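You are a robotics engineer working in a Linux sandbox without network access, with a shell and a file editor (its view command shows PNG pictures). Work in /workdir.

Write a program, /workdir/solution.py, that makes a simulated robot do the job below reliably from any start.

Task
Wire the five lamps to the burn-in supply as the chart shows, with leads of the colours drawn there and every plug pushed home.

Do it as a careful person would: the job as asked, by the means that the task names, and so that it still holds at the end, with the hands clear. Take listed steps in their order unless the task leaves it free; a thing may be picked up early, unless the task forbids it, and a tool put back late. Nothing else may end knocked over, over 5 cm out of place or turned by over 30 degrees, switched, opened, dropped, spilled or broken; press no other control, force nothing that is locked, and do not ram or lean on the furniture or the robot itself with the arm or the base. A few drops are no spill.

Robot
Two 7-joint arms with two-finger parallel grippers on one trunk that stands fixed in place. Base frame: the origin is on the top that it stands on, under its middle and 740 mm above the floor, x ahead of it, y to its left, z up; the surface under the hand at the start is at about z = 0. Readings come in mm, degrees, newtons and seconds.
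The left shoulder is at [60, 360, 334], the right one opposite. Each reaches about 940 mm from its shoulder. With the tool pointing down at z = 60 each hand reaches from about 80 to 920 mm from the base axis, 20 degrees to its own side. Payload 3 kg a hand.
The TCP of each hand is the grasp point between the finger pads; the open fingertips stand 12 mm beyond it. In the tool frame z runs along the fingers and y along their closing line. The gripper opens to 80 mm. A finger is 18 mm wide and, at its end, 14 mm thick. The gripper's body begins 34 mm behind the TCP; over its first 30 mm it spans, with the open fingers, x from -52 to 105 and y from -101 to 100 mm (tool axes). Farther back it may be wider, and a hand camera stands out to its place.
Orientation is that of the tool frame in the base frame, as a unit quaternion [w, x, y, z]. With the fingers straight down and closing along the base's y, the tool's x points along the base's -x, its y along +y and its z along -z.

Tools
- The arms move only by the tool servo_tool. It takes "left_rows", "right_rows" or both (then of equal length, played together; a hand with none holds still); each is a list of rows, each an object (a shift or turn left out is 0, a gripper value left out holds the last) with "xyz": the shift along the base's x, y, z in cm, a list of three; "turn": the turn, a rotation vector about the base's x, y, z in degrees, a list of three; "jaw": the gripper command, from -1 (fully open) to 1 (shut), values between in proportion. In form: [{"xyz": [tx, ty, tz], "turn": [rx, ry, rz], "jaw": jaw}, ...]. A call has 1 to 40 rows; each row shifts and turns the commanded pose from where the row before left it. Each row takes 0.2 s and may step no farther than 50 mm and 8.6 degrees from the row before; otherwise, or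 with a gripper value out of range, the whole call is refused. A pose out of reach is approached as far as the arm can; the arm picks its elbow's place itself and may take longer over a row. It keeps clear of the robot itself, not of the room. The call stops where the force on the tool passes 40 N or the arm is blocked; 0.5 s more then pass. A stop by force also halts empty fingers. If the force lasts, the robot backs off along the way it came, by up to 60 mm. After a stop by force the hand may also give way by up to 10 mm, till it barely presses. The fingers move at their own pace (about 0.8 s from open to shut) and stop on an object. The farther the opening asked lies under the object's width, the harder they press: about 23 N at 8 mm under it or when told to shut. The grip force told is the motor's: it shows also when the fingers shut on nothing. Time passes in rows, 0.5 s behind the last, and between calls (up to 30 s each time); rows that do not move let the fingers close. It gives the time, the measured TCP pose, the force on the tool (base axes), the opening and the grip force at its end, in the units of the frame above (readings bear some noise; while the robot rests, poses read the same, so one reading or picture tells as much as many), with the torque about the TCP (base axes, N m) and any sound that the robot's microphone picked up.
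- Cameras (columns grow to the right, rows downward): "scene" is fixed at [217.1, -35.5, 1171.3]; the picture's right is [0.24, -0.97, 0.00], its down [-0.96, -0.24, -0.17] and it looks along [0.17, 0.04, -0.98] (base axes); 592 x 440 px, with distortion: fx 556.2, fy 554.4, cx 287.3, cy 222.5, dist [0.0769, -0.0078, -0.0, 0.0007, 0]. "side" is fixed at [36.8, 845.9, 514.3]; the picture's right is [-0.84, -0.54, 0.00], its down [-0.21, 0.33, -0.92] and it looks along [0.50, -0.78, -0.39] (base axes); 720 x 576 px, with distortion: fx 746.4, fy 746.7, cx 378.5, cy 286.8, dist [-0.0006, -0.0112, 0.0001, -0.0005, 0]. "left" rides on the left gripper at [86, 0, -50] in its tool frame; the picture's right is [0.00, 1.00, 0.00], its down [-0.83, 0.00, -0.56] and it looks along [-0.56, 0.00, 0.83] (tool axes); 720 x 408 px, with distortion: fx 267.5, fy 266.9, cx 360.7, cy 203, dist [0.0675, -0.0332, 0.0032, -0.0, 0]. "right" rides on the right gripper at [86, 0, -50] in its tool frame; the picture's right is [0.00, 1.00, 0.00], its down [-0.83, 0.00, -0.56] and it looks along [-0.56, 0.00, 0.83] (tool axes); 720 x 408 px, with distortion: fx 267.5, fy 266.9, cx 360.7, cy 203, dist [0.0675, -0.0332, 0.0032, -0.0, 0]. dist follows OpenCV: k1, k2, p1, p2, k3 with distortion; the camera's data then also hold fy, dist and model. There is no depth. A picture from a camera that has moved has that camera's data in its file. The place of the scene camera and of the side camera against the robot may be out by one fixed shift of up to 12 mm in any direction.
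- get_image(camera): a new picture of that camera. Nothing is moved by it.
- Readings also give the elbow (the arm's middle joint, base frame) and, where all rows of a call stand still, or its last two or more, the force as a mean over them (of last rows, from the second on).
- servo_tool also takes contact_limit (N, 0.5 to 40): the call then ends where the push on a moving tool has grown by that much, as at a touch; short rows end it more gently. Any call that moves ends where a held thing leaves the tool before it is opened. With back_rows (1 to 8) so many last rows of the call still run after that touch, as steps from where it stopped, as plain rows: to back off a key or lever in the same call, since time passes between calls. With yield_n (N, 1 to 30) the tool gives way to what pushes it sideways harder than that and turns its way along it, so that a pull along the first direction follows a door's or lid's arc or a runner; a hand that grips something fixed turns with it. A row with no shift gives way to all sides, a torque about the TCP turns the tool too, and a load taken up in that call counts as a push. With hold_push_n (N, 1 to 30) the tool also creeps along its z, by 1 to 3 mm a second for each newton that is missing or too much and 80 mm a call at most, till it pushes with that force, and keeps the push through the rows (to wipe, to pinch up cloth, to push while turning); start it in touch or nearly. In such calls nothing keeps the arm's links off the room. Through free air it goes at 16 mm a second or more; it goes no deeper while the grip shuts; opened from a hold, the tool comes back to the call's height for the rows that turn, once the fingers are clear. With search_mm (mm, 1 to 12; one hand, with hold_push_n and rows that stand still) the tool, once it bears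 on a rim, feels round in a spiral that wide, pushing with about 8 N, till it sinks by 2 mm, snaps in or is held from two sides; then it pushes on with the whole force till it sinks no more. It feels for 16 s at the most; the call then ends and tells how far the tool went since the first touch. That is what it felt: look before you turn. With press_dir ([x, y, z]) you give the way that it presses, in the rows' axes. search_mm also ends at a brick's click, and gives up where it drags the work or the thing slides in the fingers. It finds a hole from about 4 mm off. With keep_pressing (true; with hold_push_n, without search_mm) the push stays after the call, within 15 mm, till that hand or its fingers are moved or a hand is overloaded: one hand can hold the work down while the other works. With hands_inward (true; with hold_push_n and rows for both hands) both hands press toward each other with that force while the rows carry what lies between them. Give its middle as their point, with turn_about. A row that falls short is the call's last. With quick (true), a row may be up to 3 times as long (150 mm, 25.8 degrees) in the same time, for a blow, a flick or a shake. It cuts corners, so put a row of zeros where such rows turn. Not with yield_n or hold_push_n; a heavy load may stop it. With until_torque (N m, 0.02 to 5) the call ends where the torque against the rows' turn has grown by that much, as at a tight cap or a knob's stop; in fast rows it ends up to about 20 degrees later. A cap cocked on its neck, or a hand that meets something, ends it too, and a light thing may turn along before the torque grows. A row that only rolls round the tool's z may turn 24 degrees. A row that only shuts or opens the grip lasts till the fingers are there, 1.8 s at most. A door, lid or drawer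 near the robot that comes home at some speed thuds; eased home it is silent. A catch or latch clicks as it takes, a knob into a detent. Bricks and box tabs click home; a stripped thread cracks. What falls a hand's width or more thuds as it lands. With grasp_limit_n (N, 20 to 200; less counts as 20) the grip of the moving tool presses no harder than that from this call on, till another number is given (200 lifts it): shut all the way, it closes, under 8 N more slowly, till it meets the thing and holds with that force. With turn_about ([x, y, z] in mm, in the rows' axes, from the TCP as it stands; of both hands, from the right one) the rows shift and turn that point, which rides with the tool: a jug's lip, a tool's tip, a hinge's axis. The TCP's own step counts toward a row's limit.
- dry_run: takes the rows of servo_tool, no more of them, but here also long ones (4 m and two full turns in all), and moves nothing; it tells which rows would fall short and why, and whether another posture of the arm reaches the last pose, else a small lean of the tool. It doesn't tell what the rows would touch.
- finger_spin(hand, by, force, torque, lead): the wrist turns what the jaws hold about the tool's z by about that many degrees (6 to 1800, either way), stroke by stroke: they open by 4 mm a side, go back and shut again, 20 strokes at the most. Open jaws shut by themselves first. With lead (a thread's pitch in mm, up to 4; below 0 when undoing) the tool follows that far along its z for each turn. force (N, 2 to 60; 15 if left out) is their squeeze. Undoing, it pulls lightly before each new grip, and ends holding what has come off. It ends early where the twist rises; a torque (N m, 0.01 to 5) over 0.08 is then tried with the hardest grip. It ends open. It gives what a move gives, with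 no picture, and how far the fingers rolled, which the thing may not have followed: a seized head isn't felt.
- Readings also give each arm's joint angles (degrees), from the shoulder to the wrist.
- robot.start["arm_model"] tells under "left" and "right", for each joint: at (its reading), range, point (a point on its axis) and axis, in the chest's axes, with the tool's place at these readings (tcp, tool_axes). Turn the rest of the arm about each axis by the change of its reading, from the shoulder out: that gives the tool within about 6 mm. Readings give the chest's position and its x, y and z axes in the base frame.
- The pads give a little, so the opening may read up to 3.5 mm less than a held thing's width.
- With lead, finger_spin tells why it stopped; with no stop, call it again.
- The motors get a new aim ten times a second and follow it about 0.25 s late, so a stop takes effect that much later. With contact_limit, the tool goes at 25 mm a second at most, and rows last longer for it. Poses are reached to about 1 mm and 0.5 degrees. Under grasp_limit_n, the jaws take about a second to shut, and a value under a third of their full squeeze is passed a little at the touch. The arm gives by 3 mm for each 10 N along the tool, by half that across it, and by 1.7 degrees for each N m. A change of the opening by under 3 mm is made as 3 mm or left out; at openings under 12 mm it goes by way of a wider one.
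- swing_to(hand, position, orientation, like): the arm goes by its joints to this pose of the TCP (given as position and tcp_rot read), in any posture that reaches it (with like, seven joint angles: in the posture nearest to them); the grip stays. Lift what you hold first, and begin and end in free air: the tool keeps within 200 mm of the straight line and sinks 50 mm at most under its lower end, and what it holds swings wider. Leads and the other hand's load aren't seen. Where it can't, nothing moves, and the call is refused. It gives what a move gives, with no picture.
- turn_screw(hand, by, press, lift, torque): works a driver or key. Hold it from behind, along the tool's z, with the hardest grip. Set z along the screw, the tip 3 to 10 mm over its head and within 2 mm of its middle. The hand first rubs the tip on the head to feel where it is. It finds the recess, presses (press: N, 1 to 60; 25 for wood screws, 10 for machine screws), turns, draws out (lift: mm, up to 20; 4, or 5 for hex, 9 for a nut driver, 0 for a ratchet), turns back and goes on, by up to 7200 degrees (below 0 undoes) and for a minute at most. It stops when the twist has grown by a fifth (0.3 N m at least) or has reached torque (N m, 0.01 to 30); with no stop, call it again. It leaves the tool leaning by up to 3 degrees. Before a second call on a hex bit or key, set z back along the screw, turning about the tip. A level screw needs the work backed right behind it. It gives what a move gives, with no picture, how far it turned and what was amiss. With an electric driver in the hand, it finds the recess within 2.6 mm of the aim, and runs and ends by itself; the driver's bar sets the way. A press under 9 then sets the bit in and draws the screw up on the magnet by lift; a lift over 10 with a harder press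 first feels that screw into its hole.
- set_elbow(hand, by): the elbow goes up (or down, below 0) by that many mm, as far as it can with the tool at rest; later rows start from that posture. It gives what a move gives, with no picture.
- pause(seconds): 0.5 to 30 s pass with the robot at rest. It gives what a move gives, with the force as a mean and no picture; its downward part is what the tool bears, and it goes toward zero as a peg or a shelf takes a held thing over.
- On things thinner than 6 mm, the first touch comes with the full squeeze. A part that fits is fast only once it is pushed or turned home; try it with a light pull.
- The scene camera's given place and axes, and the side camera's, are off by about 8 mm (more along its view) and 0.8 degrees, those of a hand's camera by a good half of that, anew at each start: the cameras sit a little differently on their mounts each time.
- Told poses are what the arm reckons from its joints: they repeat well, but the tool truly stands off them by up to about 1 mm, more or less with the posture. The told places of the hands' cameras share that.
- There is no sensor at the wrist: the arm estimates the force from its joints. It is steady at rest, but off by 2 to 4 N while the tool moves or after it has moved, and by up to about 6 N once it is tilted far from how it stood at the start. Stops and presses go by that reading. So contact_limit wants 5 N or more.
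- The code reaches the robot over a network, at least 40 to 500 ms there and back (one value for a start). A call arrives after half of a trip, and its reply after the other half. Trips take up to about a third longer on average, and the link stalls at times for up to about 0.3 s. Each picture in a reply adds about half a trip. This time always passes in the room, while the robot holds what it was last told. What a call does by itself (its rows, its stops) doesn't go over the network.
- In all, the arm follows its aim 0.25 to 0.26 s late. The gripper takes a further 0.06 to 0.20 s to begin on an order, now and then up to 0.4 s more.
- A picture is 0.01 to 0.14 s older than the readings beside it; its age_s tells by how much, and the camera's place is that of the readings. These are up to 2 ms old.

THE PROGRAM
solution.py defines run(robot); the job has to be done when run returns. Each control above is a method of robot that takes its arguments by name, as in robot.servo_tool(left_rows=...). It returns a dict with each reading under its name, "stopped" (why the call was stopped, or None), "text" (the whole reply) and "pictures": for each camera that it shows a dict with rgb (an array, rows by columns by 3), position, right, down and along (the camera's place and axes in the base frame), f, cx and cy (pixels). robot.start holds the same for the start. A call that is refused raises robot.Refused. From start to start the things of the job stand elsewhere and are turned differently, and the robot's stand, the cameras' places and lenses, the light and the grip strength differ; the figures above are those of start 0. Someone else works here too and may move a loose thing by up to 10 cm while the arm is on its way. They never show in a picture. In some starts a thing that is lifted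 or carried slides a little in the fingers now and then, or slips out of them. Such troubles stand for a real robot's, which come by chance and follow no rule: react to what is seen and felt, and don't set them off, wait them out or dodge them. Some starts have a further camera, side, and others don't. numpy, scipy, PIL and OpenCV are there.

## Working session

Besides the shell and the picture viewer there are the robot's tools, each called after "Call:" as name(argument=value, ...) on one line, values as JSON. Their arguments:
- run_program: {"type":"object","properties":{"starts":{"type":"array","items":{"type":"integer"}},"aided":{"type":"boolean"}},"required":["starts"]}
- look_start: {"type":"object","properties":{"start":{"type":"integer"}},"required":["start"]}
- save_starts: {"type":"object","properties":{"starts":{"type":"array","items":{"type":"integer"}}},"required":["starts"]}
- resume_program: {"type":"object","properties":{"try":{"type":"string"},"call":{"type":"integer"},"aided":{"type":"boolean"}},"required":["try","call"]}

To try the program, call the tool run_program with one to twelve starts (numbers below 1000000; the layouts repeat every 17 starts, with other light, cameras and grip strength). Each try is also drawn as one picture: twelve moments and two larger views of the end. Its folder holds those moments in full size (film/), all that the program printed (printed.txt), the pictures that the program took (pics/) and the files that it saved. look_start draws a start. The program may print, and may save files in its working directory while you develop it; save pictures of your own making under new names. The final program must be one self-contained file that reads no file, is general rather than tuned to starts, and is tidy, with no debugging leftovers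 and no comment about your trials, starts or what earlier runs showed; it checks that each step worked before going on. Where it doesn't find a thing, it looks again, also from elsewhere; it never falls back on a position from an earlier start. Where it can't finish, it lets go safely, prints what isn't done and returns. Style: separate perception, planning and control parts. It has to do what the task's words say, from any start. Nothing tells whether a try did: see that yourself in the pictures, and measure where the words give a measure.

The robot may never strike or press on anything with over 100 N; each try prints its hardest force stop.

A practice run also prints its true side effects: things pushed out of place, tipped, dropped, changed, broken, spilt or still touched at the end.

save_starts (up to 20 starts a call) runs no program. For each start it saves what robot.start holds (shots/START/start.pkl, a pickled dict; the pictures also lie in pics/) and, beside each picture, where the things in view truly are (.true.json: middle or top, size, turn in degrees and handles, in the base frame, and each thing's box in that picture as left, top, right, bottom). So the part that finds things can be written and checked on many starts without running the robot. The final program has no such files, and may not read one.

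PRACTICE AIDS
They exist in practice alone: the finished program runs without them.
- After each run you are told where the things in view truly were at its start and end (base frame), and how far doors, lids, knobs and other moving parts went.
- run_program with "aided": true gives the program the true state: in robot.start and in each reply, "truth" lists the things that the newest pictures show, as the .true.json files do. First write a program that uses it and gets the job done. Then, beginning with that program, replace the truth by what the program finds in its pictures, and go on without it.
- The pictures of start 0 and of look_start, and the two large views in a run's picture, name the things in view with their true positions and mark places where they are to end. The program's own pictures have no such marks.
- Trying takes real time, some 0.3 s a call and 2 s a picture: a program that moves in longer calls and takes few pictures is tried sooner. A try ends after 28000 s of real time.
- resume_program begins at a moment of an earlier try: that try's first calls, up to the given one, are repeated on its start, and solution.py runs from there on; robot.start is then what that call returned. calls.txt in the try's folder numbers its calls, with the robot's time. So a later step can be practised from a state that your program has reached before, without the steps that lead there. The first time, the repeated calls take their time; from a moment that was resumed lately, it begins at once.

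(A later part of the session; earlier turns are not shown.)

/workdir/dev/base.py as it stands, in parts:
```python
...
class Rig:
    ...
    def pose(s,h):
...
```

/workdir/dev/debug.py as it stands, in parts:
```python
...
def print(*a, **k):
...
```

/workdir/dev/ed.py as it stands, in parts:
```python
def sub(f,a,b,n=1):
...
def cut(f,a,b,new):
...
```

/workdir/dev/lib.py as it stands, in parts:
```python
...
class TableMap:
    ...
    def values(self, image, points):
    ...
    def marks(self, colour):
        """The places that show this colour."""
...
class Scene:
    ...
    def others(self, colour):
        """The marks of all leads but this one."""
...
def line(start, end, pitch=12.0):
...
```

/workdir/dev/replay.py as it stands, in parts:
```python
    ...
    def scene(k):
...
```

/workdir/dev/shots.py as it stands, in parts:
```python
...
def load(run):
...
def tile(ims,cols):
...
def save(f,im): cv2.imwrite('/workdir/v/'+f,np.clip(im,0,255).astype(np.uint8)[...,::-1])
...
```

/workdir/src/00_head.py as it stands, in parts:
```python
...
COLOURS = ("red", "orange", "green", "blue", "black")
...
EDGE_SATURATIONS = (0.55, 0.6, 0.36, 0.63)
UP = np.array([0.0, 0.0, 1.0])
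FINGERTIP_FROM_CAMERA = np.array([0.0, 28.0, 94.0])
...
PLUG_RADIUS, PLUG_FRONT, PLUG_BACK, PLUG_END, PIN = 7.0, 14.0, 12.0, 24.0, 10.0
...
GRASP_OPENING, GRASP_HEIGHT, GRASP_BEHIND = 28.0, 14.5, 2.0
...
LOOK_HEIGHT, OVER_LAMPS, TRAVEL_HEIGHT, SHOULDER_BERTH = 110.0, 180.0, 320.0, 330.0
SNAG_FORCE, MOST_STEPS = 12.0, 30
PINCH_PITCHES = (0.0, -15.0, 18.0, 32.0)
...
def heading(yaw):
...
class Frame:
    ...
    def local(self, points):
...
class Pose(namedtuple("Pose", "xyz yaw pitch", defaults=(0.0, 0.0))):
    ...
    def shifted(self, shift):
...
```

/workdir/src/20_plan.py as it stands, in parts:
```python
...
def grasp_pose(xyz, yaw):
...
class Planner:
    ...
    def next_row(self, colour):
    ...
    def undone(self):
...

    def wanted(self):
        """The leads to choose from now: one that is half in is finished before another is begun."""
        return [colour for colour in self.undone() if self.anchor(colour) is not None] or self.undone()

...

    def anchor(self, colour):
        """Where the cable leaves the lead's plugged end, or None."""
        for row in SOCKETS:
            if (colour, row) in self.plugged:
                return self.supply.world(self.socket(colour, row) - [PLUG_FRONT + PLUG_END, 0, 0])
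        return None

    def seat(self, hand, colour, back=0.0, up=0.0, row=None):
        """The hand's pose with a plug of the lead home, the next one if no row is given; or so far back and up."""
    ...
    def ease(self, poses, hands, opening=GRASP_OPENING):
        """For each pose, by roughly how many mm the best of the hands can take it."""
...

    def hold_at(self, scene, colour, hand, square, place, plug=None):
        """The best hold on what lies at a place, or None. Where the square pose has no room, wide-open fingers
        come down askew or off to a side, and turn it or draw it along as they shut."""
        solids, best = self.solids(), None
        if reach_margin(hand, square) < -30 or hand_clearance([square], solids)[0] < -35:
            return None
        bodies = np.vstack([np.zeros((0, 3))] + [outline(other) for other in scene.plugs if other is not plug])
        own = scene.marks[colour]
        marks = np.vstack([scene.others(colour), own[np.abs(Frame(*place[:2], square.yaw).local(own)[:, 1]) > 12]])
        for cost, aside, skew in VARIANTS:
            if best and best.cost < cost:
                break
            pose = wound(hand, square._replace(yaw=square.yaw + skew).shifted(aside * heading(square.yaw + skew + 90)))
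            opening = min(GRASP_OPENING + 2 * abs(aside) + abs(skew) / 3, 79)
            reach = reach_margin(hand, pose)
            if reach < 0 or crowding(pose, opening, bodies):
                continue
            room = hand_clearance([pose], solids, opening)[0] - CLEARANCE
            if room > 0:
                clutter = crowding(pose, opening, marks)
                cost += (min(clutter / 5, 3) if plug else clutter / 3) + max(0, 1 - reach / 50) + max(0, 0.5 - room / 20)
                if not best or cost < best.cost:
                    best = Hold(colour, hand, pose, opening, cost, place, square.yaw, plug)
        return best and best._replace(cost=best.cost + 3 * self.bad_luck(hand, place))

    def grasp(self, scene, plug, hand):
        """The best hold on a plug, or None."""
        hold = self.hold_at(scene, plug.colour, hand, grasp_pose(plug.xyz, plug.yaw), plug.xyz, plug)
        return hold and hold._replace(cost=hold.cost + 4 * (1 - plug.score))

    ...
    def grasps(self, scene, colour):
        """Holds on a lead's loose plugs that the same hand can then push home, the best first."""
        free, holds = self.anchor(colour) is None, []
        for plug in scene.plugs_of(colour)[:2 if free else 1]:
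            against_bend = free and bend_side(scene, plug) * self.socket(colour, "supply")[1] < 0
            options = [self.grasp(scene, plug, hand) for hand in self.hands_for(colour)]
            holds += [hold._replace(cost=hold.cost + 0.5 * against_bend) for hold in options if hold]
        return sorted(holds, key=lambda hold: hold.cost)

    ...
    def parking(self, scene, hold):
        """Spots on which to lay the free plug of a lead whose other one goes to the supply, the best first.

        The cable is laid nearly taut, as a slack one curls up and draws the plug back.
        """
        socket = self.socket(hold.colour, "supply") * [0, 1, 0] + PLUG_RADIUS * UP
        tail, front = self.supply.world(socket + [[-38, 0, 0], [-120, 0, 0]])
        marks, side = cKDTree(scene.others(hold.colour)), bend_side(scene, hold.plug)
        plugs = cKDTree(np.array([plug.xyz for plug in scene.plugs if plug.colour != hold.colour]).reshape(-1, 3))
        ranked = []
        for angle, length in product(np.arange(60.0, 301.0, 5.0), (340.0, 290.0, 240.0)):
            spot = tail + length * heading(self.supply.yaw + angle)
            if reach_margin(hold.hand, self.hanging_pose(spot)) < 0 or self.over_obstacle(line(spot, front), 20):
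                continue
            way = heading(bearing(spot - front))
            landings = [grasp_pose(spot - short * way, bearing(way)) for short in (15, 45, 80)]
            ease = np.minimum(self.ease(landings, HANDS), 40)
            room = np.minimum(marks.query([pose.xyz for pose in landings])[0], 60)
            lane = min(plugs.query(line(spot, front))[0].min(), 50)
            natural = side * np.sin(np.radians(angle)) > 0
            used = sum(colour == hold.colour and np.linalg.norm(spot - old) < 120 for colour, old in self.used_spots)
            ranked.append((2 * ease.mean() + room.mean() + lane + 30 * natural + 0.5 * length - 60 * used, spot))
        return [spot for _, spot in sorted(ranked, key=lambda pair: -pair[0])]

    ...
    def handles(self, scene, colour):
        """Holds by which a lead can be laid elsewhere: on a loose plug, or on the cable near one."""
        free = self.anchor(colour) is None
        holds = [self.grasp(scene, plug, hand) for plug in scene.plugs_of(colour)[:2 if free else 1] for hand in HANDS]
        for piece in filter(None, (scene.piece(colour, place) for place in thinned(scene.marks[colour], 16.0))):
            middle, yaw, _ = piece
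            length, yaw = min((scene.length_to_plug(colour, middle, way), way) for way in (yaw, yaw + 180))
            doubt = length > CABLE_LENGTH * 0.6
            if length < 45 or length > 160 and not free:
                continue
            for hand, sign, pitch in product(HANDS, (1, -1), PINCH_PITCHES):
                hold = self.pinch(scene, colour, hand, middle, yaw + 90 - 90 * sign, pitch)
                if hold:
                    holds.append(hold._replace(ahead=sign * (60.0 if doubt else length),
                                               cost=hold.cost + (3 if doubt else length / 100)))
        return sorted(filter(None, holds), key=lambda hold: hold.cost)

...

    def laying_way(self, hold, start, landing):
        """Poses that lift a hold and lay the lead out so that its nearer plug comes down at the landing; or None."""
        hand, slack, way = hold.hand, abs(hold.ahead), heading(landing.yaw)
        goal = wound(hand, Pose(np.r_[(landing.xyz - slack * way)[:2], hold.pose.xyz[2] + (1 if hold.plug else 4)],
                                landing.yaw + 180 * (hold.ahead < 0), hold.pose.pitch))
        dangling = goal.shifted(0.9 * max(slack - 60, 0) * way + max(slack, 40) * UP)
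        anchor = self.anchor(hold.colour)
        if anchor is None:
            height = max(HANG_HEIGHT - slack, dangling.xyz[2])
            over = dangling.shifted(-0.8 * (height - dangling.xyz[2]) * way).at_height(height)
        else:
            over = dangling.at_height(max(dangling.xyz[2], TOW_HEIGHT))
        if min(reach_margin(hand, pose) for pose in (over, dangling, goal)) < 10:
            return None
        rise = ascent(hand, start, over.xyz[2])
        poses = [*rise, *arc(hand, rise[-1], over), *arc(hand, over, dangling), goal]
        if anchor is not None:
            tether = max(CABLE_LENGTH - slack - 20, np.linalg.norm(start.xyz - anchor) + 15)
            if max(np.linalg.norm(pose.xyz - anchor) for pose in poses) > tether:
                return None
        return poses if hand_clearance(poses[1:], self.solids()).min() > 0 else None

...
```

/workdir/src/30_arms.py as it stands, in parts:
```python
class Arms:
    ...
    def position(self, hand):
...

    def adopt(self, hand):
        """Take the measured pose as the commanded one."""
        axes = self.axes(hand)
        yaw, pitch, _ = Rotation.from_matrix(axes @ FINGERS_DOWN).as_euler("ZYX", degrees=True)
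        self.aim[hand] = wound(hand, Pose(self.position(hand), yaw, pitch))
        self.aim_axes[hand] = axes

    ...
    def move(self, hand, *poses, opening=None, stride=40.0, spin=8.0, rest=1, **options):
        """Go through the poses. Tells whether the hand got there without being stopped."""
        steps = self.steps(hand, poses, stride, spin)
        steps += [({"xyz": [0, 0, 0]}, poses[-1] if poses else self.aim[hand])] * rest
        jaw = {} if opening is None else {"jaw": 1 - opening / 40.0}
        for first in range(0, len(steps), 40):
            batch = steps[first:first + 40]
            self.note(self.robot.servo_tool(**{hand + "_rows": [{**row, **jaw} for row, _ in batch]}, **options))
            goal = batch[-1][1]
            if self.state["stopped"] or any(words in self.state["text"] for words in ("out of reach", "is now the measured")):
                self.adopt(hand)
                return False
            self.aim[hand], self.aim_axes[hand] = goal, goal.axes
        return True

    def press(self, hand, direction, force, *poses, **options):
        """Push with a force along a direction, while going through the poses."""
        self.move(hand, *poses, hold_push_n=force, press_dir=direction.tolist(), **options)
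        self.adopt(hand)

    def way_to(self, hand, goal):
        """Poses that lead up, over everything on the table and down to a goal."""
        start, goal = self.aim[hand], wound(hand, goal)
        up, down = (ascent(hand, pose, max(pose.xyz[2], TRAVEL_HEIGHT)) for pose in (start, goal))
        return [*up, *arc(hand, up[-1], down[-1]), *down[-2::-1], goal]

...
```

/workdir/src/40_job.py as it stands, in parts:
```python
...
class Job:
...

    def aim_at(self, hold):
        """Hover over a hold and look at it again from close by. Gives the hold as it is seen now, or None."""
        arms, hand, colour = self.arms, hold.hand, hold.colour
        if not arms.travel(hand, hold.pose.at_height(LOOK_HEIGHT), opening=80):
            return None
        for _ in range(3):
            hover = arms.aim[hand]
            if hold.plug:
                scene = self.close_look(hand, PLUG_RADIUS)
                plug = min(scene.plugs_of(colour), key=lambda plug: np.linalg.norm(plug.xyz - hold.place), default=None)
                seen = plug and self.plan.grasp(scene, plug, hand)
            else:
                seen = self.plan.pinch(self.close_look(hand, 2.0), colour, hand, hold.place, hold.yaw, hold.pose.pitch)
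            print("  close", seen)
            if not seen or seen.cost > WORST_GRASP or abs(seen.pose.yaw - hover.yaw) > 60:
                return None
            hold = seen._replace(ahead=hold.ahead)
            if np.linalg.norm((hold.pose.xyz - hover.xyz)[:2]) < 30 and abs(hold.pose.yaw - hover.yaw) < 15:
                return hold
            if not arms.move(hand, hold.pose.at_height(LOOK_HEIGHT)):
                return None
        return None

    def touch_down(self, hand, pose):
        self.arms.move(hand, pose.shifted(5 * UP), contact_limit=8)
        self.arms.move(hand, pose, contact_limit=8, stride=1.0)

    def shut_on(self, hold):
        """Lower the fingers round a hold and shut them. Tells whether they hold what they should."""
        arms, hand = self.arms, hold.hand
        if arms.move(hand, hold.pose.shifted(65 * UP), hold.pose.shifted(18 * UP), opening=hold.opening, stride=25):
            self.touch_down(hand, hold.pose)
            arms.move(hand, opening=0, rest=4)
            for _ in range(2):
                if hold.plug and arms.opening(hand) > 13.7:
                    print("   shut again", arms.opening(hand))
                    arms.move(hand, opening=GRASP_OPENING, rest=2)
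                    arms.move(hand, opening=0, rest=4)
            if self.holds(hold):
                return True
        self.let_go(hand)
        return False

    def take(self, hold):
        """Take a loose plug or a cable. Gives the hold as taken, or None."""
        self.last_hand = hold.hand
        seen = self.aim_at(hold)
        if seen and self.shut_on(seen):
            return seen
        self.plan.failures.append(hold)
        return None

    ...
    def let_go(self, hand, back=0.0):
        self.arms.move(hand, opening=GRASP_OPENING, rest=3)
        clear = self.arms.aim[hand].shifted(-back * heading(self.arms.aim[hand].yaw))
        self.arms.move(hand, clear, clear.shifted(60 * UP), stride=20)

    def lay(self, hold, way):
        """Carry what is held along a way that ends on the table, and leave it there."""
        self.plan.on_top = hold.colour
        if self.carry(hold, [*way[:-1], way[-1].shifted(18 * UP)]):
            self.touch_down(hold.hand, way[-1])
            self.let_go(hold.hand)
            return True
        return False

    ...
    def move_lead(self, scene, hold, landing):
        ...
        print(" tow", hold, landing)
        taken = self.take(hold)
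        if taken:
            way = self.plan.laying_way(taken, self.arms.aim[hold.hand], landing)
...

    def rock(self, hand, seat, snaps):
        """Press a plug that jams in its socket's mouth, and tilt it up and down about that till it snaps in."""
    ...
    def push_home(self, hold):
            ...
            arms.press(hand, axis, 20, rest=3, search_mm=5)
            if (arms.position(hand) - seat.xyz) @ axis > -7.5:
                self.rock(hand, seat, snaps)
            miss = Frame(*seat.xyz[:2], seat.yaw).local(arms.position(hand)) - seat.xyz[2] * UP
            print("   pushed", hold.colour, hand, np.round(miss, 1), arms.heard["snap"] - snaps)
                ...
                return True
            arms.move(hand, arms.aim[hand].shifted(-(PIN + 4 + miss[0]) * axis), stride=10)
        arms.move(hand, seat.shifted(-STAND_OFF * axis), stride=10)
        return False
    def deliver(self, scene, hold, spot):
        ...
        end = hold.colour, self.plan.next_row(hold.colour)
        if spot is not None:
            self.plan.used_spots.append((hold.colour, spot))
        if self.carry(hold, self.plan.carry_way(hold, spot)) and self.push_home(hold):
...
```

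```bash
cd /workdir; for r in 1 9; do echo "== $r"; dev/lg.sh 013_start$r 190| grep -v "^ close '"; done; cat > dev/t16.py <<'E'
from replay import *; import sys
L=load(sys.argv[1]); name=sys.argv[2]; near=np.array(eval(sys.argv[3])); last=None
for s in L:
    for t in s['truth'] or []:
        if t['name']==name and np.linalg.norm(np.array(t['centre'])-near)<8:
            k=(tuple(np.round(t['centre'],1)),round(t['yaw']))
            if k!=last: print(s['n'],k, {a:b for a,b in t.items() if a not in('centre','yaw','name','size','box')} if last is None else '')
            last=k
E
cd dev; python3 t16.py 013_start1 'blue plug' '(365,15,40)';python3 t16.py 013_start9 'blue plug' '(395,-20,97)'
```

```text
== 1
 tow 'red', 'right', ([260.1, 124.8, 13. ]), yaw=61.5), cost=2.9, yaw=61.5, ahead=193.0) ([200., 150., 7.]), yaw=90)
 #41 servo r t=81 p=[257.9, 129.4, 13.3] w=12.2 j=[-66, -44, 139, 124, 57, 34, -31] stopped in row 1 (right hand): the force on the tool passed its limit at 40 N (the readings are from after
 tow 'red', 'right', ([285.2, 147.6, 13. ]), yaw=28.8), cost=2.8, yaw=28.8, ahead=157.0) ([200., 150., 7.]), yaw=90)
 #59 servo r t=124 p=[283.8, 151.7, 13.5] w=25.8 j=[-71, -46, 141, 119, 53, 35, 2] stopped in row 1 (right hand): the force on the tool passed its limit at 40 N (the readings are from after 
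 tow 'red', 'right', ([256.4, 104.5, 13. ]), yaw=112.9), cost=3.1, yaw=112.9, ahead=217.0) ([200., 150., 7.]), yaw=90)
 #79 servo r t=168 p=[255.8, 104.3, 13.3] w=24.1 j=[-72, -38, 146, 130, 51, 27, -104] stopped in row 1 (right hand): the force on the tool passed its limit at 40 N (the readings are from aft
 tow 'red', 'right', ([328.6, 170.3, 13. ]), yaw=8.3), cost=2.4, yaw=8.3, ahead=103.0) ([200., 150., 7.]), yaw=90)
 connect 'red', 'left', ([ 240.3, -126.1, 14.5]), yaw=-101.4), cost=0.4, yaw=-101.4) supply [ 219.5 -184.7 7. ]
 pushed red left [ 1. 0.9 -0.6] 1
 connect 'red', 'left', ([ 212.5, -197.9, 14.5]), yaw=-170.7), cost=1.1, yaw=-170.7) lamp None
 pushed red left [-1.3 1.5 -1.1] 1
 connect 'black', 'left', ([427.6, 437.5, 14.5]), yaw=-4.0), cost=0.8, yaw=-4.0) supply [226. 202.6 7. ]
 pushed black left [1.4 0.8 1.4] 1
 connect 'black', 'right', ([200.7, 167.4, 14.5]), yaw=104.0), cost=0.8, yaw=104.0) lamp None
 pushed black right [ 1.3 0.5 -2.2] 1
 connect 'blue', 'left', ([388.2, 266.5, 14.5]), yaw=-18.0), cost=0.4, yaw=-18.0) supply [401.4 347.9 7. ]
 #226 servo l t=580 p=[365.2, 14.2, 48.8] w=13.0 j=[-67, -40, 124, 138, 65, 36, 4] heard: snap 
 pushed again 0
 pushed blue left [1. 1.1 1.3] 1
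 connect 'blue', 'left', ([369.8, 335.8, 14.5]), yaw=71.5), cost=0.8, yaw=71.5) lamp None
 pushed blue left [ 0.5 1. -0.4] 1
 connect 'orange', 'right', ([ 429.5, -393.2, 14.5]), yaw=-10.5), cost=3.5, yaw=-10.5) supply [ 430. -510.4 7. ]
 pushed orange right [2.7 0. 1.9] 1
 connect 'orange', 'right', ([ 375.1, -467. , 14.5]), yaw=-67.7), cost=0.5, yaw=-67.7) lamp None
 pushed orange right [2.8 0.7 1.2] 1
 connect 'green', 'right', ([ 557. , -301.8, 14.5]), yaw=-30.5), opening=32.0, cost=1.5, yaw=-18.5) supply [283.3 282.9 7. ]
 pushed green right [ 0.3 -0.7 0.5] 1
 connect 'green', 'right', ([239.7, 211.4, 14.5]), yaw=99.1), cost=0.9, yaw=99.1) lamp None
 pushed green right [ 3.1 0.2 -1.4] 1
inspect 0 [1.0, 1.0, 0.9, 0.4, 1.0, 1.0, 0.7, 1.0, 1.0, 1.0]
done in 14
real time 488 cpu 41
== 9
 connect 'black', 'left', ([362.2, 312.9, 14.5]), yaw=7.7), cost=1.1, yaw=7.7) supply [203.6 114.9 7. ]
 pushed black left [-0.3 -1. 2.8] 1
 connect 'black', 'right', ([174.3, 86.4, 14.5]), yaw=95.6), cost=0.8, yaw=95.6) lamp None
 pushed black right [0.3 0.5 0.9] 1
 connect 'blue', 'left', ([370.2, 186.5, 14.5]), yaw=2.3), cost=0.2, yaw=2.3) supply [408.1 235.5 7. ]
 pushed blue left [-0.9 -1.1 0.9] 1
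 connect 'blue', 'right', ([377.6, 216. , 14.5]), yaw=61.0), cost=0.4, yaw=61.0) lamp None
 pushed blue right [ 2.9 0.9 -1.1] 1
 tow 'orange', 'right', ([ 447.9, -534.2, 14.5]), yaw=7.6), cost=0.5, yaw=7.6) ([450., 200., 7.]), yaw=30)
 connect 'orange', 'left', ([447.8, 202.5, 14.5]), yaw=30.5), cost=1.1, yaw=30.5) supply [203.4 49.9 7. ]
 pushed again 0
 #172 servo l t=479 p=[314.1, -280.2, 46.2] w=13.1 j=[57, 47, 14, 94, -26, 40, 87] heard: snap
 pushed again -7
 pushed orange left [ 1.4 -1.4 -1.3] 1
 connect 'orange', 'right', ([185.5, 33. , 14.5]), yaw=99.2), cost=0.6, yaw=99.2) lamp None
 pushed orange right [0.1 0.8 0.4] 1
 connect 'green', 'right', ([ 524.4, -467.6, 14.5]), yaw=22.8), cost=0.3, yaw=22.8) supply [203.7 179.9 7. ]
 pushed green right [ 0.5 0.2 -0.4] 1
 connect 'green', 'right', ([203.6, 187.3, 14.5]), yaw=124.7), cost=0.9, yaw=124.7) lamp None
 pushed green right [ 1.2 0.8 -1.1] 1
 connect 'red', 'left', ([441.1, 128.1, 14.5]), yaw=-36.2), opening=79, cost=3.5, yaw=-24.2) supply [408.3 300.5 7. ]
 pushed again 0
 pushed again -7
 pushed again -14
 pushed again -21
 pushed again 0
 pushed again 7
 pushed red left [ 1.9 -1.5 3.8] 0
 pushed again 0
 pushed again -7
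 pushed again -14
 pushed again -21
 pushed again 0
 pushed again 7
 pushed red left [ 3.2 -0.6 5.1] 0
 pushed again 0
 pushed again -7
 pushed again -14
 pushed again -21
 pushed again 0
 pushed again 7
 pushed red left [ 2.6 -1. 3.4] 0
FAILED red supply
 connect 'red', 'left', ([154.5, 28.7, 14.5]), yaw=-155.7), cost=0.4, yaw=-155.7) supply [312.7 220.3 7. ]
 pushed red left [ 1.2 -1. -1.3] 1
 connect 'red', 'right', ([276.8, 211.1, 14.5]), yaw=53.8), cost=0.4, yaw=53.8) lamp None
 pushed red right [ 1.8 1. -2.2] 1
inspect 0 [0.3, 0.6, 1.0, 1.0, 1.0, 1.0, 1.0, 1.0, 1.0, 1.0]
done in 12
real time 625 cpu 42
230 ((364.0, 16.0, 40.0), -93) {'tilt': 91, 'foot_top_z': [32.0, 47.0]}
252 ((364.0, 16.0, 39.0), -93) 
128 ((396.0, -20.0, 98.0), 89) {'tilt': 89, 'foot_top_z': [88.0, 108.0]}
268 ((396.0, -20.0, 98.0), 90) 
305 ((394.0, -20.0, 97.0), 96) 
334 ((394.0, -20.0, 96.0), 97) 
```

```bash
cd /workdir/dev; cat > t17.py <<'E'
from replay import *; import sys
ims=[]
for run,ns in (('013_start1',(222,230)),('013_start9',(268,305))):
    L=load(run)
    S=[s for s in L if 'inspect' in s['by']][-1]; ims.append(cv2.resize(S['pic']['rgb'][40:340,170:550][::-1,::-1],None,fx=1.5,fy=1.5))
    P=[s for s in L if 'push_home' in s['by']]; s=P[4] if run.endswith('1') else P[8]; print(s['n']); ims.append(cv2.resize(s['pic']['rgb'][108:408,170:550][::-1,::-1],None,fx=1.5,fy=1.5))
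    h=s['cam']; p=np.array(s['state'][h+'_position']); t=min([t for t in s['truth'] if 'plug' in t['name']],key=lambda t:np.linalg.norm(t['centre']-p)); print(np.array(t['centre'])-p,t['yaw'],t['tilt'])
save('a.png',tile(ims,2))
E
python3 t17.py; grep -E '#22[3-9] ' ../runs/013_start1/log.txt | sed 's/stops so far.*at [0-9]* N//' | cut -c1-200
```

```text
223
[ 0.3  1.4 -8.5] -90.0 90
268
[-8.   0.  -9.5] -90.0 91
  #223 image left shot56
  #224 servo l t=574 p=[351.1, 13.4, 49.2] F=[1.1, 0.6, 0.8] w=13.0 j=[-65, -39, 124, 140, 65, 34, 5] 
  #225 servo l t=579 p=[362.4, 14.1, 48.3] F=[-0.9, 0.6, 0.7] w=13.0 j=[-66, -40, 124, 138, 65, 34, 5] the left tool went since the first touch: [5.3, 0.2, -0.4]  stopped in row 3 (left hand): it sank
  #226 servo l t=580 p=[365.2, 14.2, 48.8] F=[-19.7, 3.7, 4.6] w=13.0 j=[-67, -40, 124, 138, 65, 36, 4] heard: snap 
  #227 servo l t=582 p=[364.5, 14.2, 49.2] F=[-0.2, 0.5, 1.1] w=28.1 j=[-67, -40, 124, 138, 65, 35, 4] 
  #228 servo l t=584 p=[364.9, 14.4, 108.5] F=[0.4, -0.7, -0.8] w=28.1 j=[-57, -34, 111, 141, 54, 40, 10] 
  #229 servo l t=587 p=[325.9, -52.4, 379.9] F=[0.9, 1.2, -0.3] w=79.5 j=[-38, -17, 80, 112, 32, 93, 34] 
```

View /workdir/v/a.png

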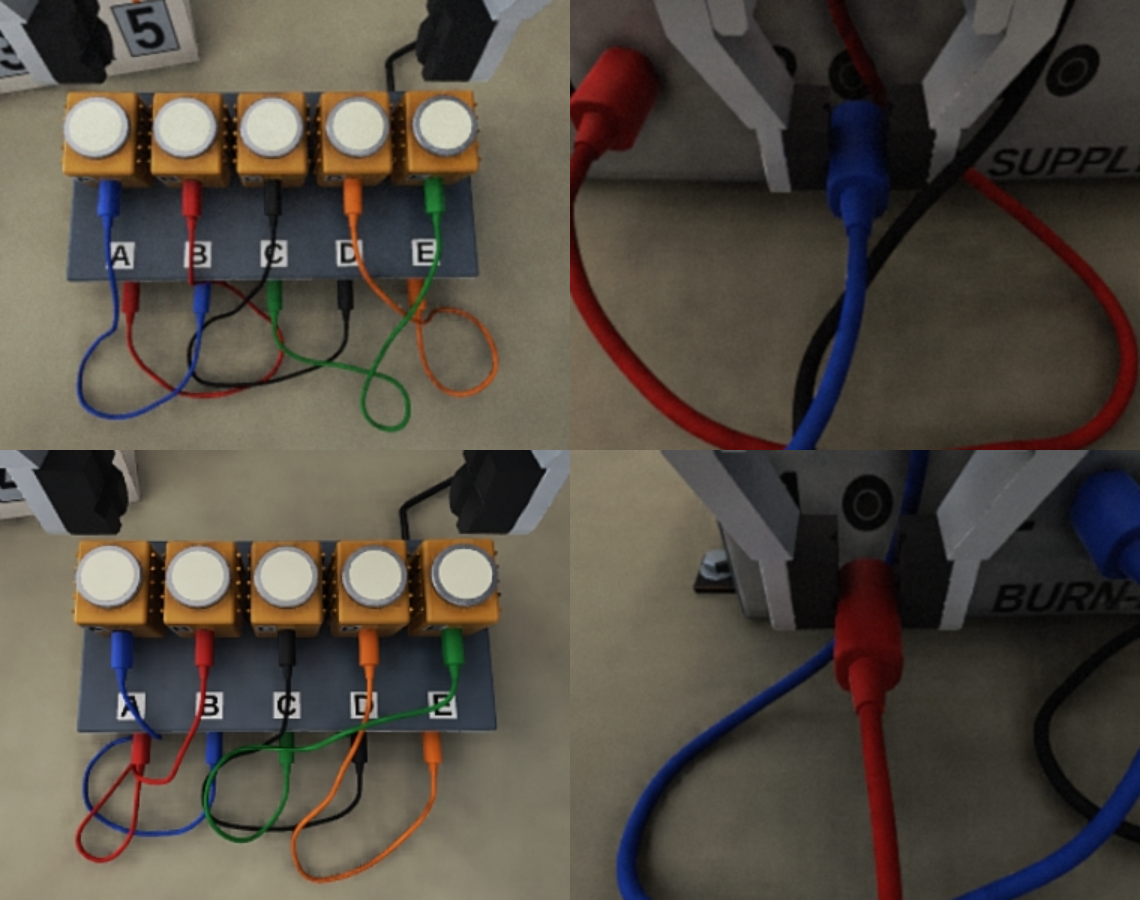

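```bash
cd /workdir; python3 - <<'E'
exec(open('dev/ed.py').read())
f='20_plan.py'
cut(f,'    def wanted(','    def anchor(','''    def blockers(self, colour):
        """The other leads whose supply sockets are still empty and lie under this one's finished loop."""
        first, last = sorted(self.wiring[colour].values())
        return [lead for lead in COLOURS if lead != colour and (lead, "supply") not in self.plugged
                and first <= self.wiring[lead]["supply"] <= last]

    def wanted(self):
        """The leads to choose from now.

        A lamp's cable would hang in the way of the supply sockets under it, so these are filled first.
        Apart from that, a lead that is begun is finished before others are.
        """
        begun = [colour for colour in self.undone() if self.anchor(colour) is not None]
        ready = [colour for colour in begun if self.next_row(colour) == "supply" or not self.blockers(colour)]
        return ready or sorted({lead for colour in begun for lead in self.blockers(colour)}) or self.undone()

    def delay(self, scene, colour):
        """The cost of doing this lead before the others."""
        if self.anchor(colour) is not None:
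            return -3.0 * (colour == self.on_top)
        x, y, _ = self.supply.local(scene.marks[colour]).T
        in_the_way = np.sum((x > -170) & (x < 0) & (np.abs(y) < 215)) > 60
        return 1.0 * len(self.blockers(colour)) - 6 * in_the_way - 4 * (colour == self.on_top)

''')
sub(f,'''    def hold_at(self, scene, colour, hand, square, place, plug=None):''','''    def hold_at(self, scene, colour, hand, square, place, plug=None, exact=False):''')
sub(f,'''            if best and best.cost < cost:''','''            if best and best.cost < cost or exact and cost > 1.25:''')
sub(f,'''    def grasp(self, scene, plug, hand):
        """The best hold on a plug, or None."""
        hold = self.hold_at(scene, plug.colour, hand, grasp_pose(plug.xyz, plug.yaw), plug.xyz, plug)''',
'''    def grasp(self, scene, plug, hand, exact):
        """The best hold on a plug, or None. One that is to push the plug home has to be exact."""
        hold = self.hold_at(scene, plug.colour, hand, grasp_pose(plug.xyz, plug.yaw), plug.xyz, plug, exact)''')
sub(f,'options = [self.grasp(scene, plug, hand) for','options = [self.grasp(scene, plug, hand, True) for')
sub(f,'holds = [self.grasp(scene, plug, hand) for','holds = [self.grasp(scene, plug, hand, False) for')
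sub(f,'''        ranked = []
        for angle, length in product(np.arange(60.0''','''        loose = cKDTree(np.vstack([NOWHERE] + [scene.marks[colour] for colour in self.undone() if colour != hold.colour]))
        waits, ranked = bool(self.blockers(hold.colour)), []
        for angle, length in product(np.arange(60.0''')
sub(f,'''            ranked.append((2 * ease.mean() + room.mean() + lane + 30 * natural + 0.5 * length - 60 * used, spot))''',
'''            covers = loose.query(line(spot, front))[0].min() < 15
            ranked.append((2 * ease.mean() + room.mean() + lane + 30 * natural + 0.5 * length - 60 * used
                           - (80 if waits else 15) * covers, spot))''')
sub(f,'np.vstack([np.zeros((0, 3))] + [outline','np.vstack([NOWHERE] + [outline')
sub('00_head.py','UP = np.array([0.0, 0.0, 1.0])','UP, NOWHERE = np.array([0.0, 0.0, 1.0]), np.zeros((0, 3))')

f='30_arms.py'
sub(f,'''            self.aim[hand], self.aim_axes[hand] = goal, goal.axes
        return True''','''            self.aim[hand], self.aim_axes[hand] = goal, goal.axes
        if np.linalg.norm(self.position(hand) - self.aim[hand].xyz) > 3 and self.force(hand) < 5:
            self.adopt(hand)
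        return True''')
sub(f,'''    def adopt(''','''    def force(self, hand):
        return np.linalg.norm(self.state[hand + "_contact_force"])

    def adopt(''')
sub(f,'''        self.move(hand, *poses, hold_push_n=force, press_dir=direction.tolist(), **options)
        self.adopt(hand)
''','''        pressing = self.move(hand, *poses, hold_push_n=force, press_dir=direction.tolist(), **options)
        self.adopt(hand)
        return self.aim[hand].shifted(-GIVE * force * direction * pressing)
''') if False else None
sub(f,'''        self.move(hand, *poses, hold_push_n=force, press_dir=direction.tolist(), **options)
        self.adopt(hand)
''','''        pressing = self.move(hand, *poses, hold_push_n=force, press_dir=direction.tolist(), **options)
        self.adopt(hand)
        if pressing:
            self.aim[hand] = self.aim[hand].shifted(ARM_GIVE * force * direction)
''')
sub('00_head.py','SNAG_FORCE, MOST_STEPS = 12.0, 30','ARM_GIVE, SNAG_FORCE, MOST_STEPS = 0.28, 12.0, 30')

f='40_job.py'
sub(f,'def aim_at(self, hold):','def aim_at(self, hold, exact):')
sub(f,'self.plan.grasp(scene, plug, hand)','self.plan.grasp(scene, plug, hand, exact)')
sub(f,'def take(self, hold):','def take(self, hold, exact):')
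sub(f,'seen = self.aim_at(hold)','seen = self.aim_at(hold, exact)')
sub(f,'''landing)
        taken = self.take(hold)''','''landing)
        taken = self.take(hold, exact=False)''')
sub(f,'''spot)
        taken = self.take(hold)''','''spot)
        taken = self.take(hold, exact=True)''')
sub(f,'''        self.arms.move(hand, pose, contact_limit=8, stride=1.0)
''','''        if not self.arms.move(hand, pose, contact_limit=6, stride=0.8):
            self.arms.move(hand, self.arms.aim[hand].shifted(1.2 * UP))
''')
sub(f,'''            self.touch_down(hand, hold.pose)
''','''            self.touch_down(hand, hold.pose if hold.plug else hold.pose.shifted(-3.5 * UP))
''')
sub(f,'''        self.arms.move(hand, opening=GRASP_OPENING, rest=3)
        clear = self.arms.aim[hand].shifted(-back * heading(self.arms.aim[hand].yaw))''','''        self.arms.move(hand, opening=GRASP_OPENING, rest=3)
        aim = self.arms.aim[hand]
        clear = aim._replace(xyz=self.arms.position(hand) - back * heading(aim.yaw))''')
sub(f,'''            if (arms.position(hand) - seat.xyz) @ axis > -7.5:
                self.rock(hand, seat, snaps)
''','''            entered = (arms.position(hand) - seat.xyz) @ axis > -7.5
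            if entered:
                self.rock(hand, seat, snaps)
''')
sub(f,'''            arms.move(hand, arms.aim[hand].shifted(-(PIN + 4 + miss[0]) * axis), stride=10)
''','''            arms.move(hand, arms.aim[hand]._replace(xyz=arms.position(hand) - (PIN + 4 + miss[0]) * axis), stride=10)
            if entered:
                break
''')
sub(f,'''        if spot is not None:
            self.plan.used_spots''','''        self.plan.on_top = hold.colour
        if spot is not None:
            self.plan.used_spots''')
E
grep -n "start = arms.aim" src/40_job.py; dev/build.sh dev/debug.py; grep -E '#(17[0-5]) ' runs/013_start9/log.txt | cut -c1-150
```

```text
186:                start = arms.aim[hand]
  #170 servo l t=475 p=[309.4, -280.3, 49.8] F=[-0.9, -0.6, -0.2] w=13.1 j=[51, 49, 20, 92, -20, 44, 80] the left tool went since the first touch: [1.
  #171 servo l t=477 p=[309.7, -280.3, 49.3] F=[-22.7, 6.7, 4.2] w=13.1 j=[52, 49, 19, 92, -20, 44, 81]
  #172 servo l t=479 p=[314.1, -280.2, 46.2] F=[-22.7, 6.9, 3.5] w=13.1 j=[57, 47, 14, 94, -26, 40, 87] heard: snap
  #173 servo l t=481 p=[314.0, -280.1, 46.1] F=[-1.0, 0.4, -0.4] w=28.2 j=[57, 47, 14, 94, -26, 39, 87]
  #174 servo l t=483 p=[318.3, -280.2, 106.5] F=[-0.1, 0.4, -0.7] w=28.2 j=[56, 41, 15, 95, -24, 44, 85]
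  #175 servo l t=487 p=[279.3, -148.8, 380.6] F=[0.6, -0.4, 1.0] w=80.0 j=[37, 7, 24, 103, 19, 83, 57]
```

```bash
cd /workdir; python3 - <<'E'
exec(open('dev/ed.py').read())
cut('30_arms.py','        pressing = self.move','    def way_to(','''        self.move(hand, *poses, hold_push_n=force, press_dir=direction.tolist(), **options)
        self.adopt(hand)

''')
sub('00_head.py','ARM_GIVE, SNAG_FORCE, MOST_STEPS = 0.28, 12.0, 30','SNAG_FORCE, MOST_STEPS = 12.0, 30')
f='40_job.py'
sub(f,'''        aim = self.arms.aim[hand]
        clear = aim._replace(xyz=self.arms.position(hand) - back * heading(aim.yaw))''','''        clear = self.arms.aim[hand].shifted(-back * heading(self.arms.aim[hand].yaw))''')
sub(f,'back=6','back=15',0)
sub(f,'arms.aim[hand]._replace(xyz=arms.position(hand) - (PIN + 4 + miss[0]) * axis)','arms.aim[hand].shifted(-(PIN + 6 + miss[0]) * axis)')
E
dev/build.sh dev/debug.py; cd dev; python3 t13.py 011_start1 011_start9 | cut -c1-200; cat > /workdir/dev/ends.py <<'E'
E
```

```text
011_start1 0 {'red': -5.0, 'orange': 1.0, 'green': 2.0, 'blue': 1.0, 'black': 1.0}
   -0.4 red right [280.8 141.6  13. ] yaw 21 p 0.0 op 28.0 cost 2.6 ahead 163 skew 0 -> ('MOVE', array([200., 150.,   7.]), 90)
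   1.4 blue left [385.  269.2  14.5] yaw -18 p 0.0 op 28.0 cost 0.4 ahead 0 skew 0 -> [204.8 209.9   7. ]
   1.6 orange right [ 428.5 -393.8   14.5] yaw -10 p 0.0 op 28.0 cost 0.6 ahead 0 skew 0 -> [ 401.5 -516.6    7. ]
   1.9 black left [428.2 437.2  14.5] yaw -5 p 0.0 op 28.0 cost 0.9 ahead 0 skew 0 -> [198.7 191.4   7. ]
   3.5 green right [ 554.8 -301.2   14.5] yaw -30 p 0.0 op 32.0 cost 1.5 ahead 0 skew -12 -> [197.4 199.4   7. ]
   16.7
011_start9 0 {'red': 1.0, 'orange': 1.0, 'green': 2.0, 'blue': 1.0, 'black': 1.0}
   1.3 blue left [369.3 187.6  14.5] yaw 2 p 0.0 op 28.0 cost 0.3 ahead 0 skew 0 -> [193.4 189.4   7. ]
   2.4 green right [ 523.5 -467.4   14.5] yaw 23 p 0.0 op 28.0 cost 0.4 ahead 0 skew 0 -> [193.2 124.4   7. ]
   2.5 black left [361.9 312.4  14.5] yaw 8 p 0.0 op 28.0 cost 1.5 ahead 0 skew 0 -> [204.3 115.2   7. ]
   3.5 orange right [ 447.  -534.5   14.5] yaw 8 p 0.0 op 28.0 cost 0.5 ahead 0 skew 0 -> ('MOVE', array([450., 200.,   7.]), 30)
   5.0 red left [346.6 138.8  13. ] yaw -26 p 0.0 op 28.0 cost 2.0 ahead 79 skew 0 -> ('MOVE', array([450., 200.,   7.]), 30)
   18.7
```

Call:
run_program(starts=[1,9,3,5,8,10], aided=true)

```text
start 1: the program ran to its end; ended at 1290 s after 475 calls; force stops 0; side effects: none; picture: runs/014_start1/film.png
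truly, at the start (base frame, mm): red lead middle [338.0, 140.0, 3.0]; red plug middle [441.0, 202.0, 7.0], turned -70.0 degrees; red plug middle [457.0, 160.0, 7.0], turned -70.0 degrees; blue lead middle [284.0, 329.0, 3.0]; blue plug middle [402.0, 310.0, 7.0], turned -110.0 degrees; blue plug middle [387.0, 268.0, 7.0], turned -110.0 degrees; green lead middle [449.0, -272.0, 3.0]; green plug middle [572.0, -262.0, 7.0], turned -109.0 degrees; green plug middle [558.0, -304.0, 7.0], turned -109.0 degrees; black lead middle [310.0, 426.0, 3.0]; black plug middle [430.0, 439.0, 7.0], turned -94.0 degrees; black plug middle [426.0, 395.0, 7.0], turned -94.0 degrees; orange lead middle [311.0, -394.0, 3.0]; orange plug middle [431.0, -395.0, 7.0], turned -101.0 degrees; orange plug middle [423.0, -439.0, 7.0], turned -101.0 degrees; wiring chart middle [670.0, 254.0, 133.0], turned -79.0 degrees
truly, at the end (base frame, mm): red lead middle [333.0, 28.0, 30.0]; red plug middle [366.0, 80.0, 40.0], turned 89.0 degrees; red plug middle [444.0, 15.0, 97.0], turned -68.0 degrees; blue lead middle [333.0, 18.0, 52.0]; blue plug middle [445.0, 80.0, 99.0], turned -90.0 degrees; blue plug middle [366.0, 15.0, 40.0], turned 68.0 degrees; green lead middle [359.0, -86.0, 51.0]; green plug middle [445.0, -180.0, 99.0], turned -105.0 degrees; green plug middle [366.0, -50.0, 40.0], turned -90.0 degrees; black lead middle [338.0, -38.0, 37.0]; black plug middle [366.0, -115.0, 40.0], turned -90.0 degrees; black plug middle [446.0, -50.0, 98.0], turned -89.0 degrees; orange lead middle [351.0, -201.0, 36.0]; orange plug middle [445.0, -115.0, 97.0], turned 90.0 degrees; orange plug middle [366.0, -180.0, 40.0], turned -90.0 degrees
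FAILED green lamp
inspect 2 [1.0, 0.0, 0.07, 1.0, 0.99, 1.0, 0.52, 1.0, 1.0]
FAILED blue supply
inspect 0 [1.0, 1.0, 0.84, 1.0, 0.58, 0.66, 1.0, 1.0, 1.0, 1.0]
done in 17
real time 738 cpu 40

start 9: the program ran to its end; ended at 1020 s after 362 calls; force stops 0; side effects: none; picture: runs/014_start9/film.png
truly, at the start (base frame, mm): red lead middle [311.0, 131.0, 3.0]; red plug middle [429.0, 106.0, 7.0], turned -112.0 degrees; red plug middle [412.0, 66.0, 7.0], turned -112.0 degrees; blue lead middle [253.0, 204.0, 3.0]; blue plug middle [369.0, 231.0, 7.0], turned -87.0 degrees; blue plug middle [372.0, 188.0, 7.0], turned -90.0 degrees; green lead middle [429.0, -466.0, 3.0]; green plug middle [525.0, -466.0, 7.0], turned -68.0 degrees; green plug middle [542.0, -506.0, 7.0], turned -68.0 degrees; black lead middle [252.0, 275.0, 3.0]; black plug middle [366.0, 313.0, 7.0], turned -82.0 degrees; black plug middle [372.0, 270.0, 7.0], turned -82.0 degrees; orange lead middle [329.0, -526.0, 3.0]; orange plug middle [444.0, -489.0, 7.0], turned -83.0 degrees; orange plug middle [449.0, -533.0, 7.0], turned -83.0 degrees; wiring chart middle [636.0, 228.0, 133.0], turned -81.0 degrees
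truly, at the end (base frame, mm): red lead middle [300.0, 3.0, 39.0]; red plug middle [316.0, -20.0, 40.0], turned 90.0 degrees; red plug middle [396.0, -85.0, 98.0], turned 90.0 degrees; blue lead middle [261.0, -18.0, 39.0]; blue plug middle [396.0, -20.0, 98.0], turned 91.0 degrees; blue plug middle [316.0, -85.0, 40.0], turned -91.0 degrees; green lead middle [314.0, -157.0, 71.0]; green plug middle [316.0, -150.0, 40.0], turned -90.0 degrees; green plug middle [396.0, -280.0, 98.0], turned -90.0 degrees; black lead middle [265.0, -142.0, 39.0]; black plug middle [316.0, -215.0, 40.0], turned -90.0 degrees; black plug middle [396.0, -150.0, 98.0], turned 90.0 degrees; orange lead middle [262.0, -216.0, 45.0]; orange plug middle [316.0, -280.0, 40.0], turned 90.0 degrees; orange plug middle [396.0, -215.0, 98.0], turned -90.0 degrees
FAILED orange supply
inspect 0 [0.89, 1.0, 1.0, 1.0, 0.94, 1.0, 0.6, 1.0, 1.0, 1.0]
done in 13
real time 570 cpu 36

start 3: the program ran to its end; ended at 1535 s after 482 calls; force stops 0; side effects: none; picture: runs/014_start3/film.png
truly, at the start (base frame, mm): red lead middle [343.0, 215.0, 3.0]; red plug middle [463.0, 217.0, 7.0], turned -100.0 degrees; red plug middle [456.0, 174.0, 7.0], turned -100.0 degrees; blue lead middle [276.0, 349.0, 4.0]; blue plug middle [391.0, 314.0, 7.0], turned -115.0 degrees; blue plug middle [370.0, 275.0, 7.0], turned -118.0 degrees; green lead middle [296.0, -266.0, 3.0]; green plug middle [415.0, -283.0, 7.0], turned -108.0 degrees; green plug middle [401.0, -324.0, 7.0], turned -108.0 degrees; black lead middle [266.0, 380.0, 6.0]; black plug middle [373.0, 432.0, 7.0], turned -75.0 degrees; black plug middle [389.0, 380.0, 7.0], turned -84.0 degrees; orange lead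 middle [401.0, -374.0, 3.0]; orange plug middle [521.0, -364.0, 7.0], turned -96.0 degrees; orange plug middle [516.0, -408.0, 7.0], turned -96.0 degrees; wiring chart middle [659.0, 351.0, 133.0], turned -79.0 degrees
truly, at the end (base frame, mm): red lead middle [349.0, 105.0, 45.0]; red plug middle [365.0, 80.0, 40.0], turned -91.0 degrees; red plug middle [445.0, 15.0, 97.0], turned 149.0 degrees; blue lead middle [346.0, 34.0, 63.0]; blue plug middle [446.0, 80.0, 98.0], turned -72.0 degrees; blue plug middle [366.0, 15.0, 40.0], turned 90.0 degrees; green lead middle [302.0, -126.0, 58.0]; green plug middle [366.0, -50.0, 40.0], turned 90.0 degrees; green plug middle [446.0, -180.0, 98.0], turned -91.0 degrees; black lead middle [343.0, -22.0, 37.0]; black plug middle [366.0, -115.0, 40.0], turned -90.0 degrees; black plug middle [446.0, -50.0, 98.0], turned 90.0 degrees; orange lead middle [344.0, -196.0, 37.0]; orange plug middle [366.0, -180.0, 40.0], turned -90.0 degrees; orange plug middle [446.0, -115.0, 98.0], turned 92.0 degrees
FAILED blue supply
UNPLUG blue supply
inspect 0 [1.0, 0.95, 0.42, 1.0, 1.0, 1.0, 1.0, 1.0, 1.0, 1.0]
done in 17
real time 785 cpu 48

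start 5: the program ran to its end; ended at 1040 s after 373 calls; force stops 1, the hardest at 40 N; side effects: none; picture: runs/014_start5/film.png
truly, at the start (base frame, mm): red lead middle [237.0, 158.0, 3.0]; red plug middle [337.0, 224.0, 7.0], turned -67.0 degrees; red plug middle [354.0, 184.0, 7.0], turned -67.0 degrees; blue lead middle [280.0, 302.0, 3.0]; blue plug middle [399.0, 314.0, 7.0], turned -95.0 degrees; blue plug middle [396.0, 270.0, 7.0], turned -95.0 degrees; green lead middle [325.0, -279.0, 3.0]; green plug middle [447.0, -266.0, 7.0], turned -106.0 degrees; green plug middle [435.0, -308.0, 7.0], turned -107.0 degrees; black lead middle [293.0, 432.0, 3.0]; black plug middle [413.0, 443.0, 7.0], turned -95.0 degrees; black plug middle [409.0, 400.0, 7.0], turned -95.0 degrees; orange lead middle [306.0, -379.0, 3.0]; orange plug middle [426.0, -387.0, 7.0], turned -104.0 degrees; orange plug middle [415.0, -430.0, 7.0], turned -104.0 degrees; wiring chart middle [597.0, 272.0, 133.0], turned -82.0 degrees
truly, at the end (base frame, mm): red lead middle [263.0, 23.0, 39.0]; red plug middle [316.0, 80.0, 40.0], turned -90.0 degrees; red plug middle [396.0, 15.0, 98.0], turned 89.0 degrees; blue lead middle [270.0, 88.0, 37.0]; blue plug middle [396.0, 80.0, 98.0], turned -134.0 degrees; blue plug middle [316.0, 15.0, 40.0], turned -90.0 degrees; green lead middle [257.0, -108.0, 64.0]; green plug middle [396.0, -180.0, 98.0], turned -83.0 degrees; green plug middle [316.0, -50.0, 40.0], turned 90.0 degrees; black lead middle [265.0, -64.0, 42.0]; black plug middle [316.0, -115.0, 40.0], turned -90.0 degrees; black plug middle [396.0, -50.0, 98.0], turned -85.0 degrees; orange lead middle [292.0, -178.0, 60.0]; orange plug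 middle [316.0, -180.0, 40.0], turned -90.0 degrees; orange plug middle [396.0, -115.0, 98.0], turned 90.0 degrees
inspect 0 [1.0, 1.0, 1.0, 1.0, 1.0, 1.0, 0.77, 0.84, 1.0, 1.0]
done in 14
real time 555 cpu 32

start 8: the program ran to its end; ended at 855 s after 306 calls; force stops 0; side effects: none; picture: runs/014_start8/film.png
truly, at the start (base frame, mm): red lead middle [228.0, 95.0, 3.0]; red plug middle [306.0, 187.0, 7.0], turned -51.0 degrees; red plug middle [334.0, 152.0, 7.0], turned -51.0 degrees; blue lead middle [297.0, 226.0, 3.0]; blue plug middle [395.0, 296.0, 7.0], turned -65.0 degrees; blue plug middle [413.0, 256.0, 7.0], turned -65.0 degrees; green lead middle [459.0, -267.0, 3.0]; green plug middle [583.0, -268.0, 7.0], turned -122.0 degrees; green plug middle [559.0, -306.0, 7.0], turned -122.0 degrees; black lead middle [263.0, 437.0, 3.0]; black plug middle [380.0, 406.0, 7.0], turned -116.0 degrees; black plug middle [361.0, 366.0, 7.0], turned -116.0 degrees; orange lead middle [323.0, -461.0, 3.0]; orange plug middle [430.0, -407.0, 7.0], turned -74.0 degrees; orange plug middle [443.0, -449.0, 7.0], turned -74.0 degrees; wiring chart middle [690.0, 354.0, 133.0], turned -97.0 degrees
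truly, at the end (base frame, mm): red lead middle [316.0, 29.0, 42.0]; red plug middle [446.0, 15.0, 98.0], turned -91.0 degrees; red plug middle [366.0, 80.0, 40.0], turned -89.0 degrees; blue lead middle [320.0, 84.0, 39.0]; blue plug middle [445.0, 80.0, 97.0], turned 89.0 degrees; blue plug middle [366.0, 15.0, 40.0], turned -90.0 degrees; green lead middle [315.0, -142.0, 45.0]; green plug middle [445.0, -180.0, 99.0], turned -91.0 degrees; green plug middle [366.0, -50.0, 40.0], turned -90.0 degrees; black lead middle [317.0, -37.0, 40.0]; black plug middle [366.0, -115.0, 40.0], turned -90.0 degrees; black plug middle [446.0, -50.0, 98.0], turned 89.0 degrees; orange lead middle [338.0, -192.0, 40.0]; orange plug middle [366.0, -180.0, 40.0], turned -90.0 degrees; orange plug middle [446.0, -115.0, 98.0], turned 90.0 degrees
inspect 0 [1.0, 1.0, 1.0, 1.0, 1.0, 1.0, 0.64, 1.0, 1.0, 1.0]
done in 11
real time 483 cpu 22

start 10: the program ran to its end; ended at 1162 s after 390 calls; force stops 0; side effects: none; picture: runs/014_start10/film.png
truly, at the start (base frame, mm): red lead middle [407.0, 240.0, 3.0]; red plug middle [520.0, 290.0, 7.0], turned -87.0 degrees; red plug middle [522.0, 246.0, 7.0], turned -87.0 degrees; blue lead middle [280.0, 275.0, 4.0]; blue plug middle [387.0, 329.0, 7.0], turned -70.0 degrees; blue plug middle [400.0, 288.0, 7.0], turned -74.0 degrees; green lead middle [463.0, -309.0, 3.0]; green plug middle [582.0, -328.0, 7.0], turned -110.0 degrees; green plug middle [567.0, -370.0, 7.0], turned -110.0 degrees; black lead middle [340.0, 352.0, 3.0]; black plug middle [433.0, 428.0, 7.0], turned -61.0 degrees; black plug middle [455.0, 390.0, 7.0], turned -61.0 degrees; orange lead middle [374.0, -275.0, 4.0];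 orange plug middle [491.0, -314.0, 7.0], turned -128.0 degrees; orange plug middle [464.0, -348.0, 7.0], turned -128.0 degrees; wiring chart middle [692.0, 317.0, 133.0], turned -96.0 degrees
truly, at the end (base frame, mm): red lead middle [348.0, 90.0, 38.0]; red plug middle [446.0, 15.0, 98.0], turned 90.0 degrees; red plug middle [365.0, 80.0, 39.0], turned -91.0 degrees; blue lead middle [318.0, 87.0, 33.0]; blue plug middle [366.0, 15.0, 40.0], turned -91.0 degrees; blue plug middle [446.0, 80.0, 98.0], turned 90.0 degrees; green lead middle [334.0, -129.0, 43.0]; green plug middle [365.0, -50.0, 41.0], turned -90.0 degrees; green plug middle [446.0, -180.0, 98.0], turned 88.0 degrees; black lead middle [327.0, -48.0, 34.0]; black plug middle [366.0, -115.0, 40.0], turned -90.0 degrees; black plug middle [446.0, -50.0, 98.0], turned 90.0 degrees; orange lead middle [341.0, -189.0, 42.0]; orange plug middle [445.0, -115.0, 99.0], turned 91.0 degrees; orange plug middle [366.0, -180.0, 40.0], turned 90.0 degrees
FAILED black lamp
inspect 0 [0.95, 0.89, 1.0, 1.0, 1.0, 0.54, 1.0, 1.0, 1.0, 1.0]
done in 14
real time 583 cpu 30
```

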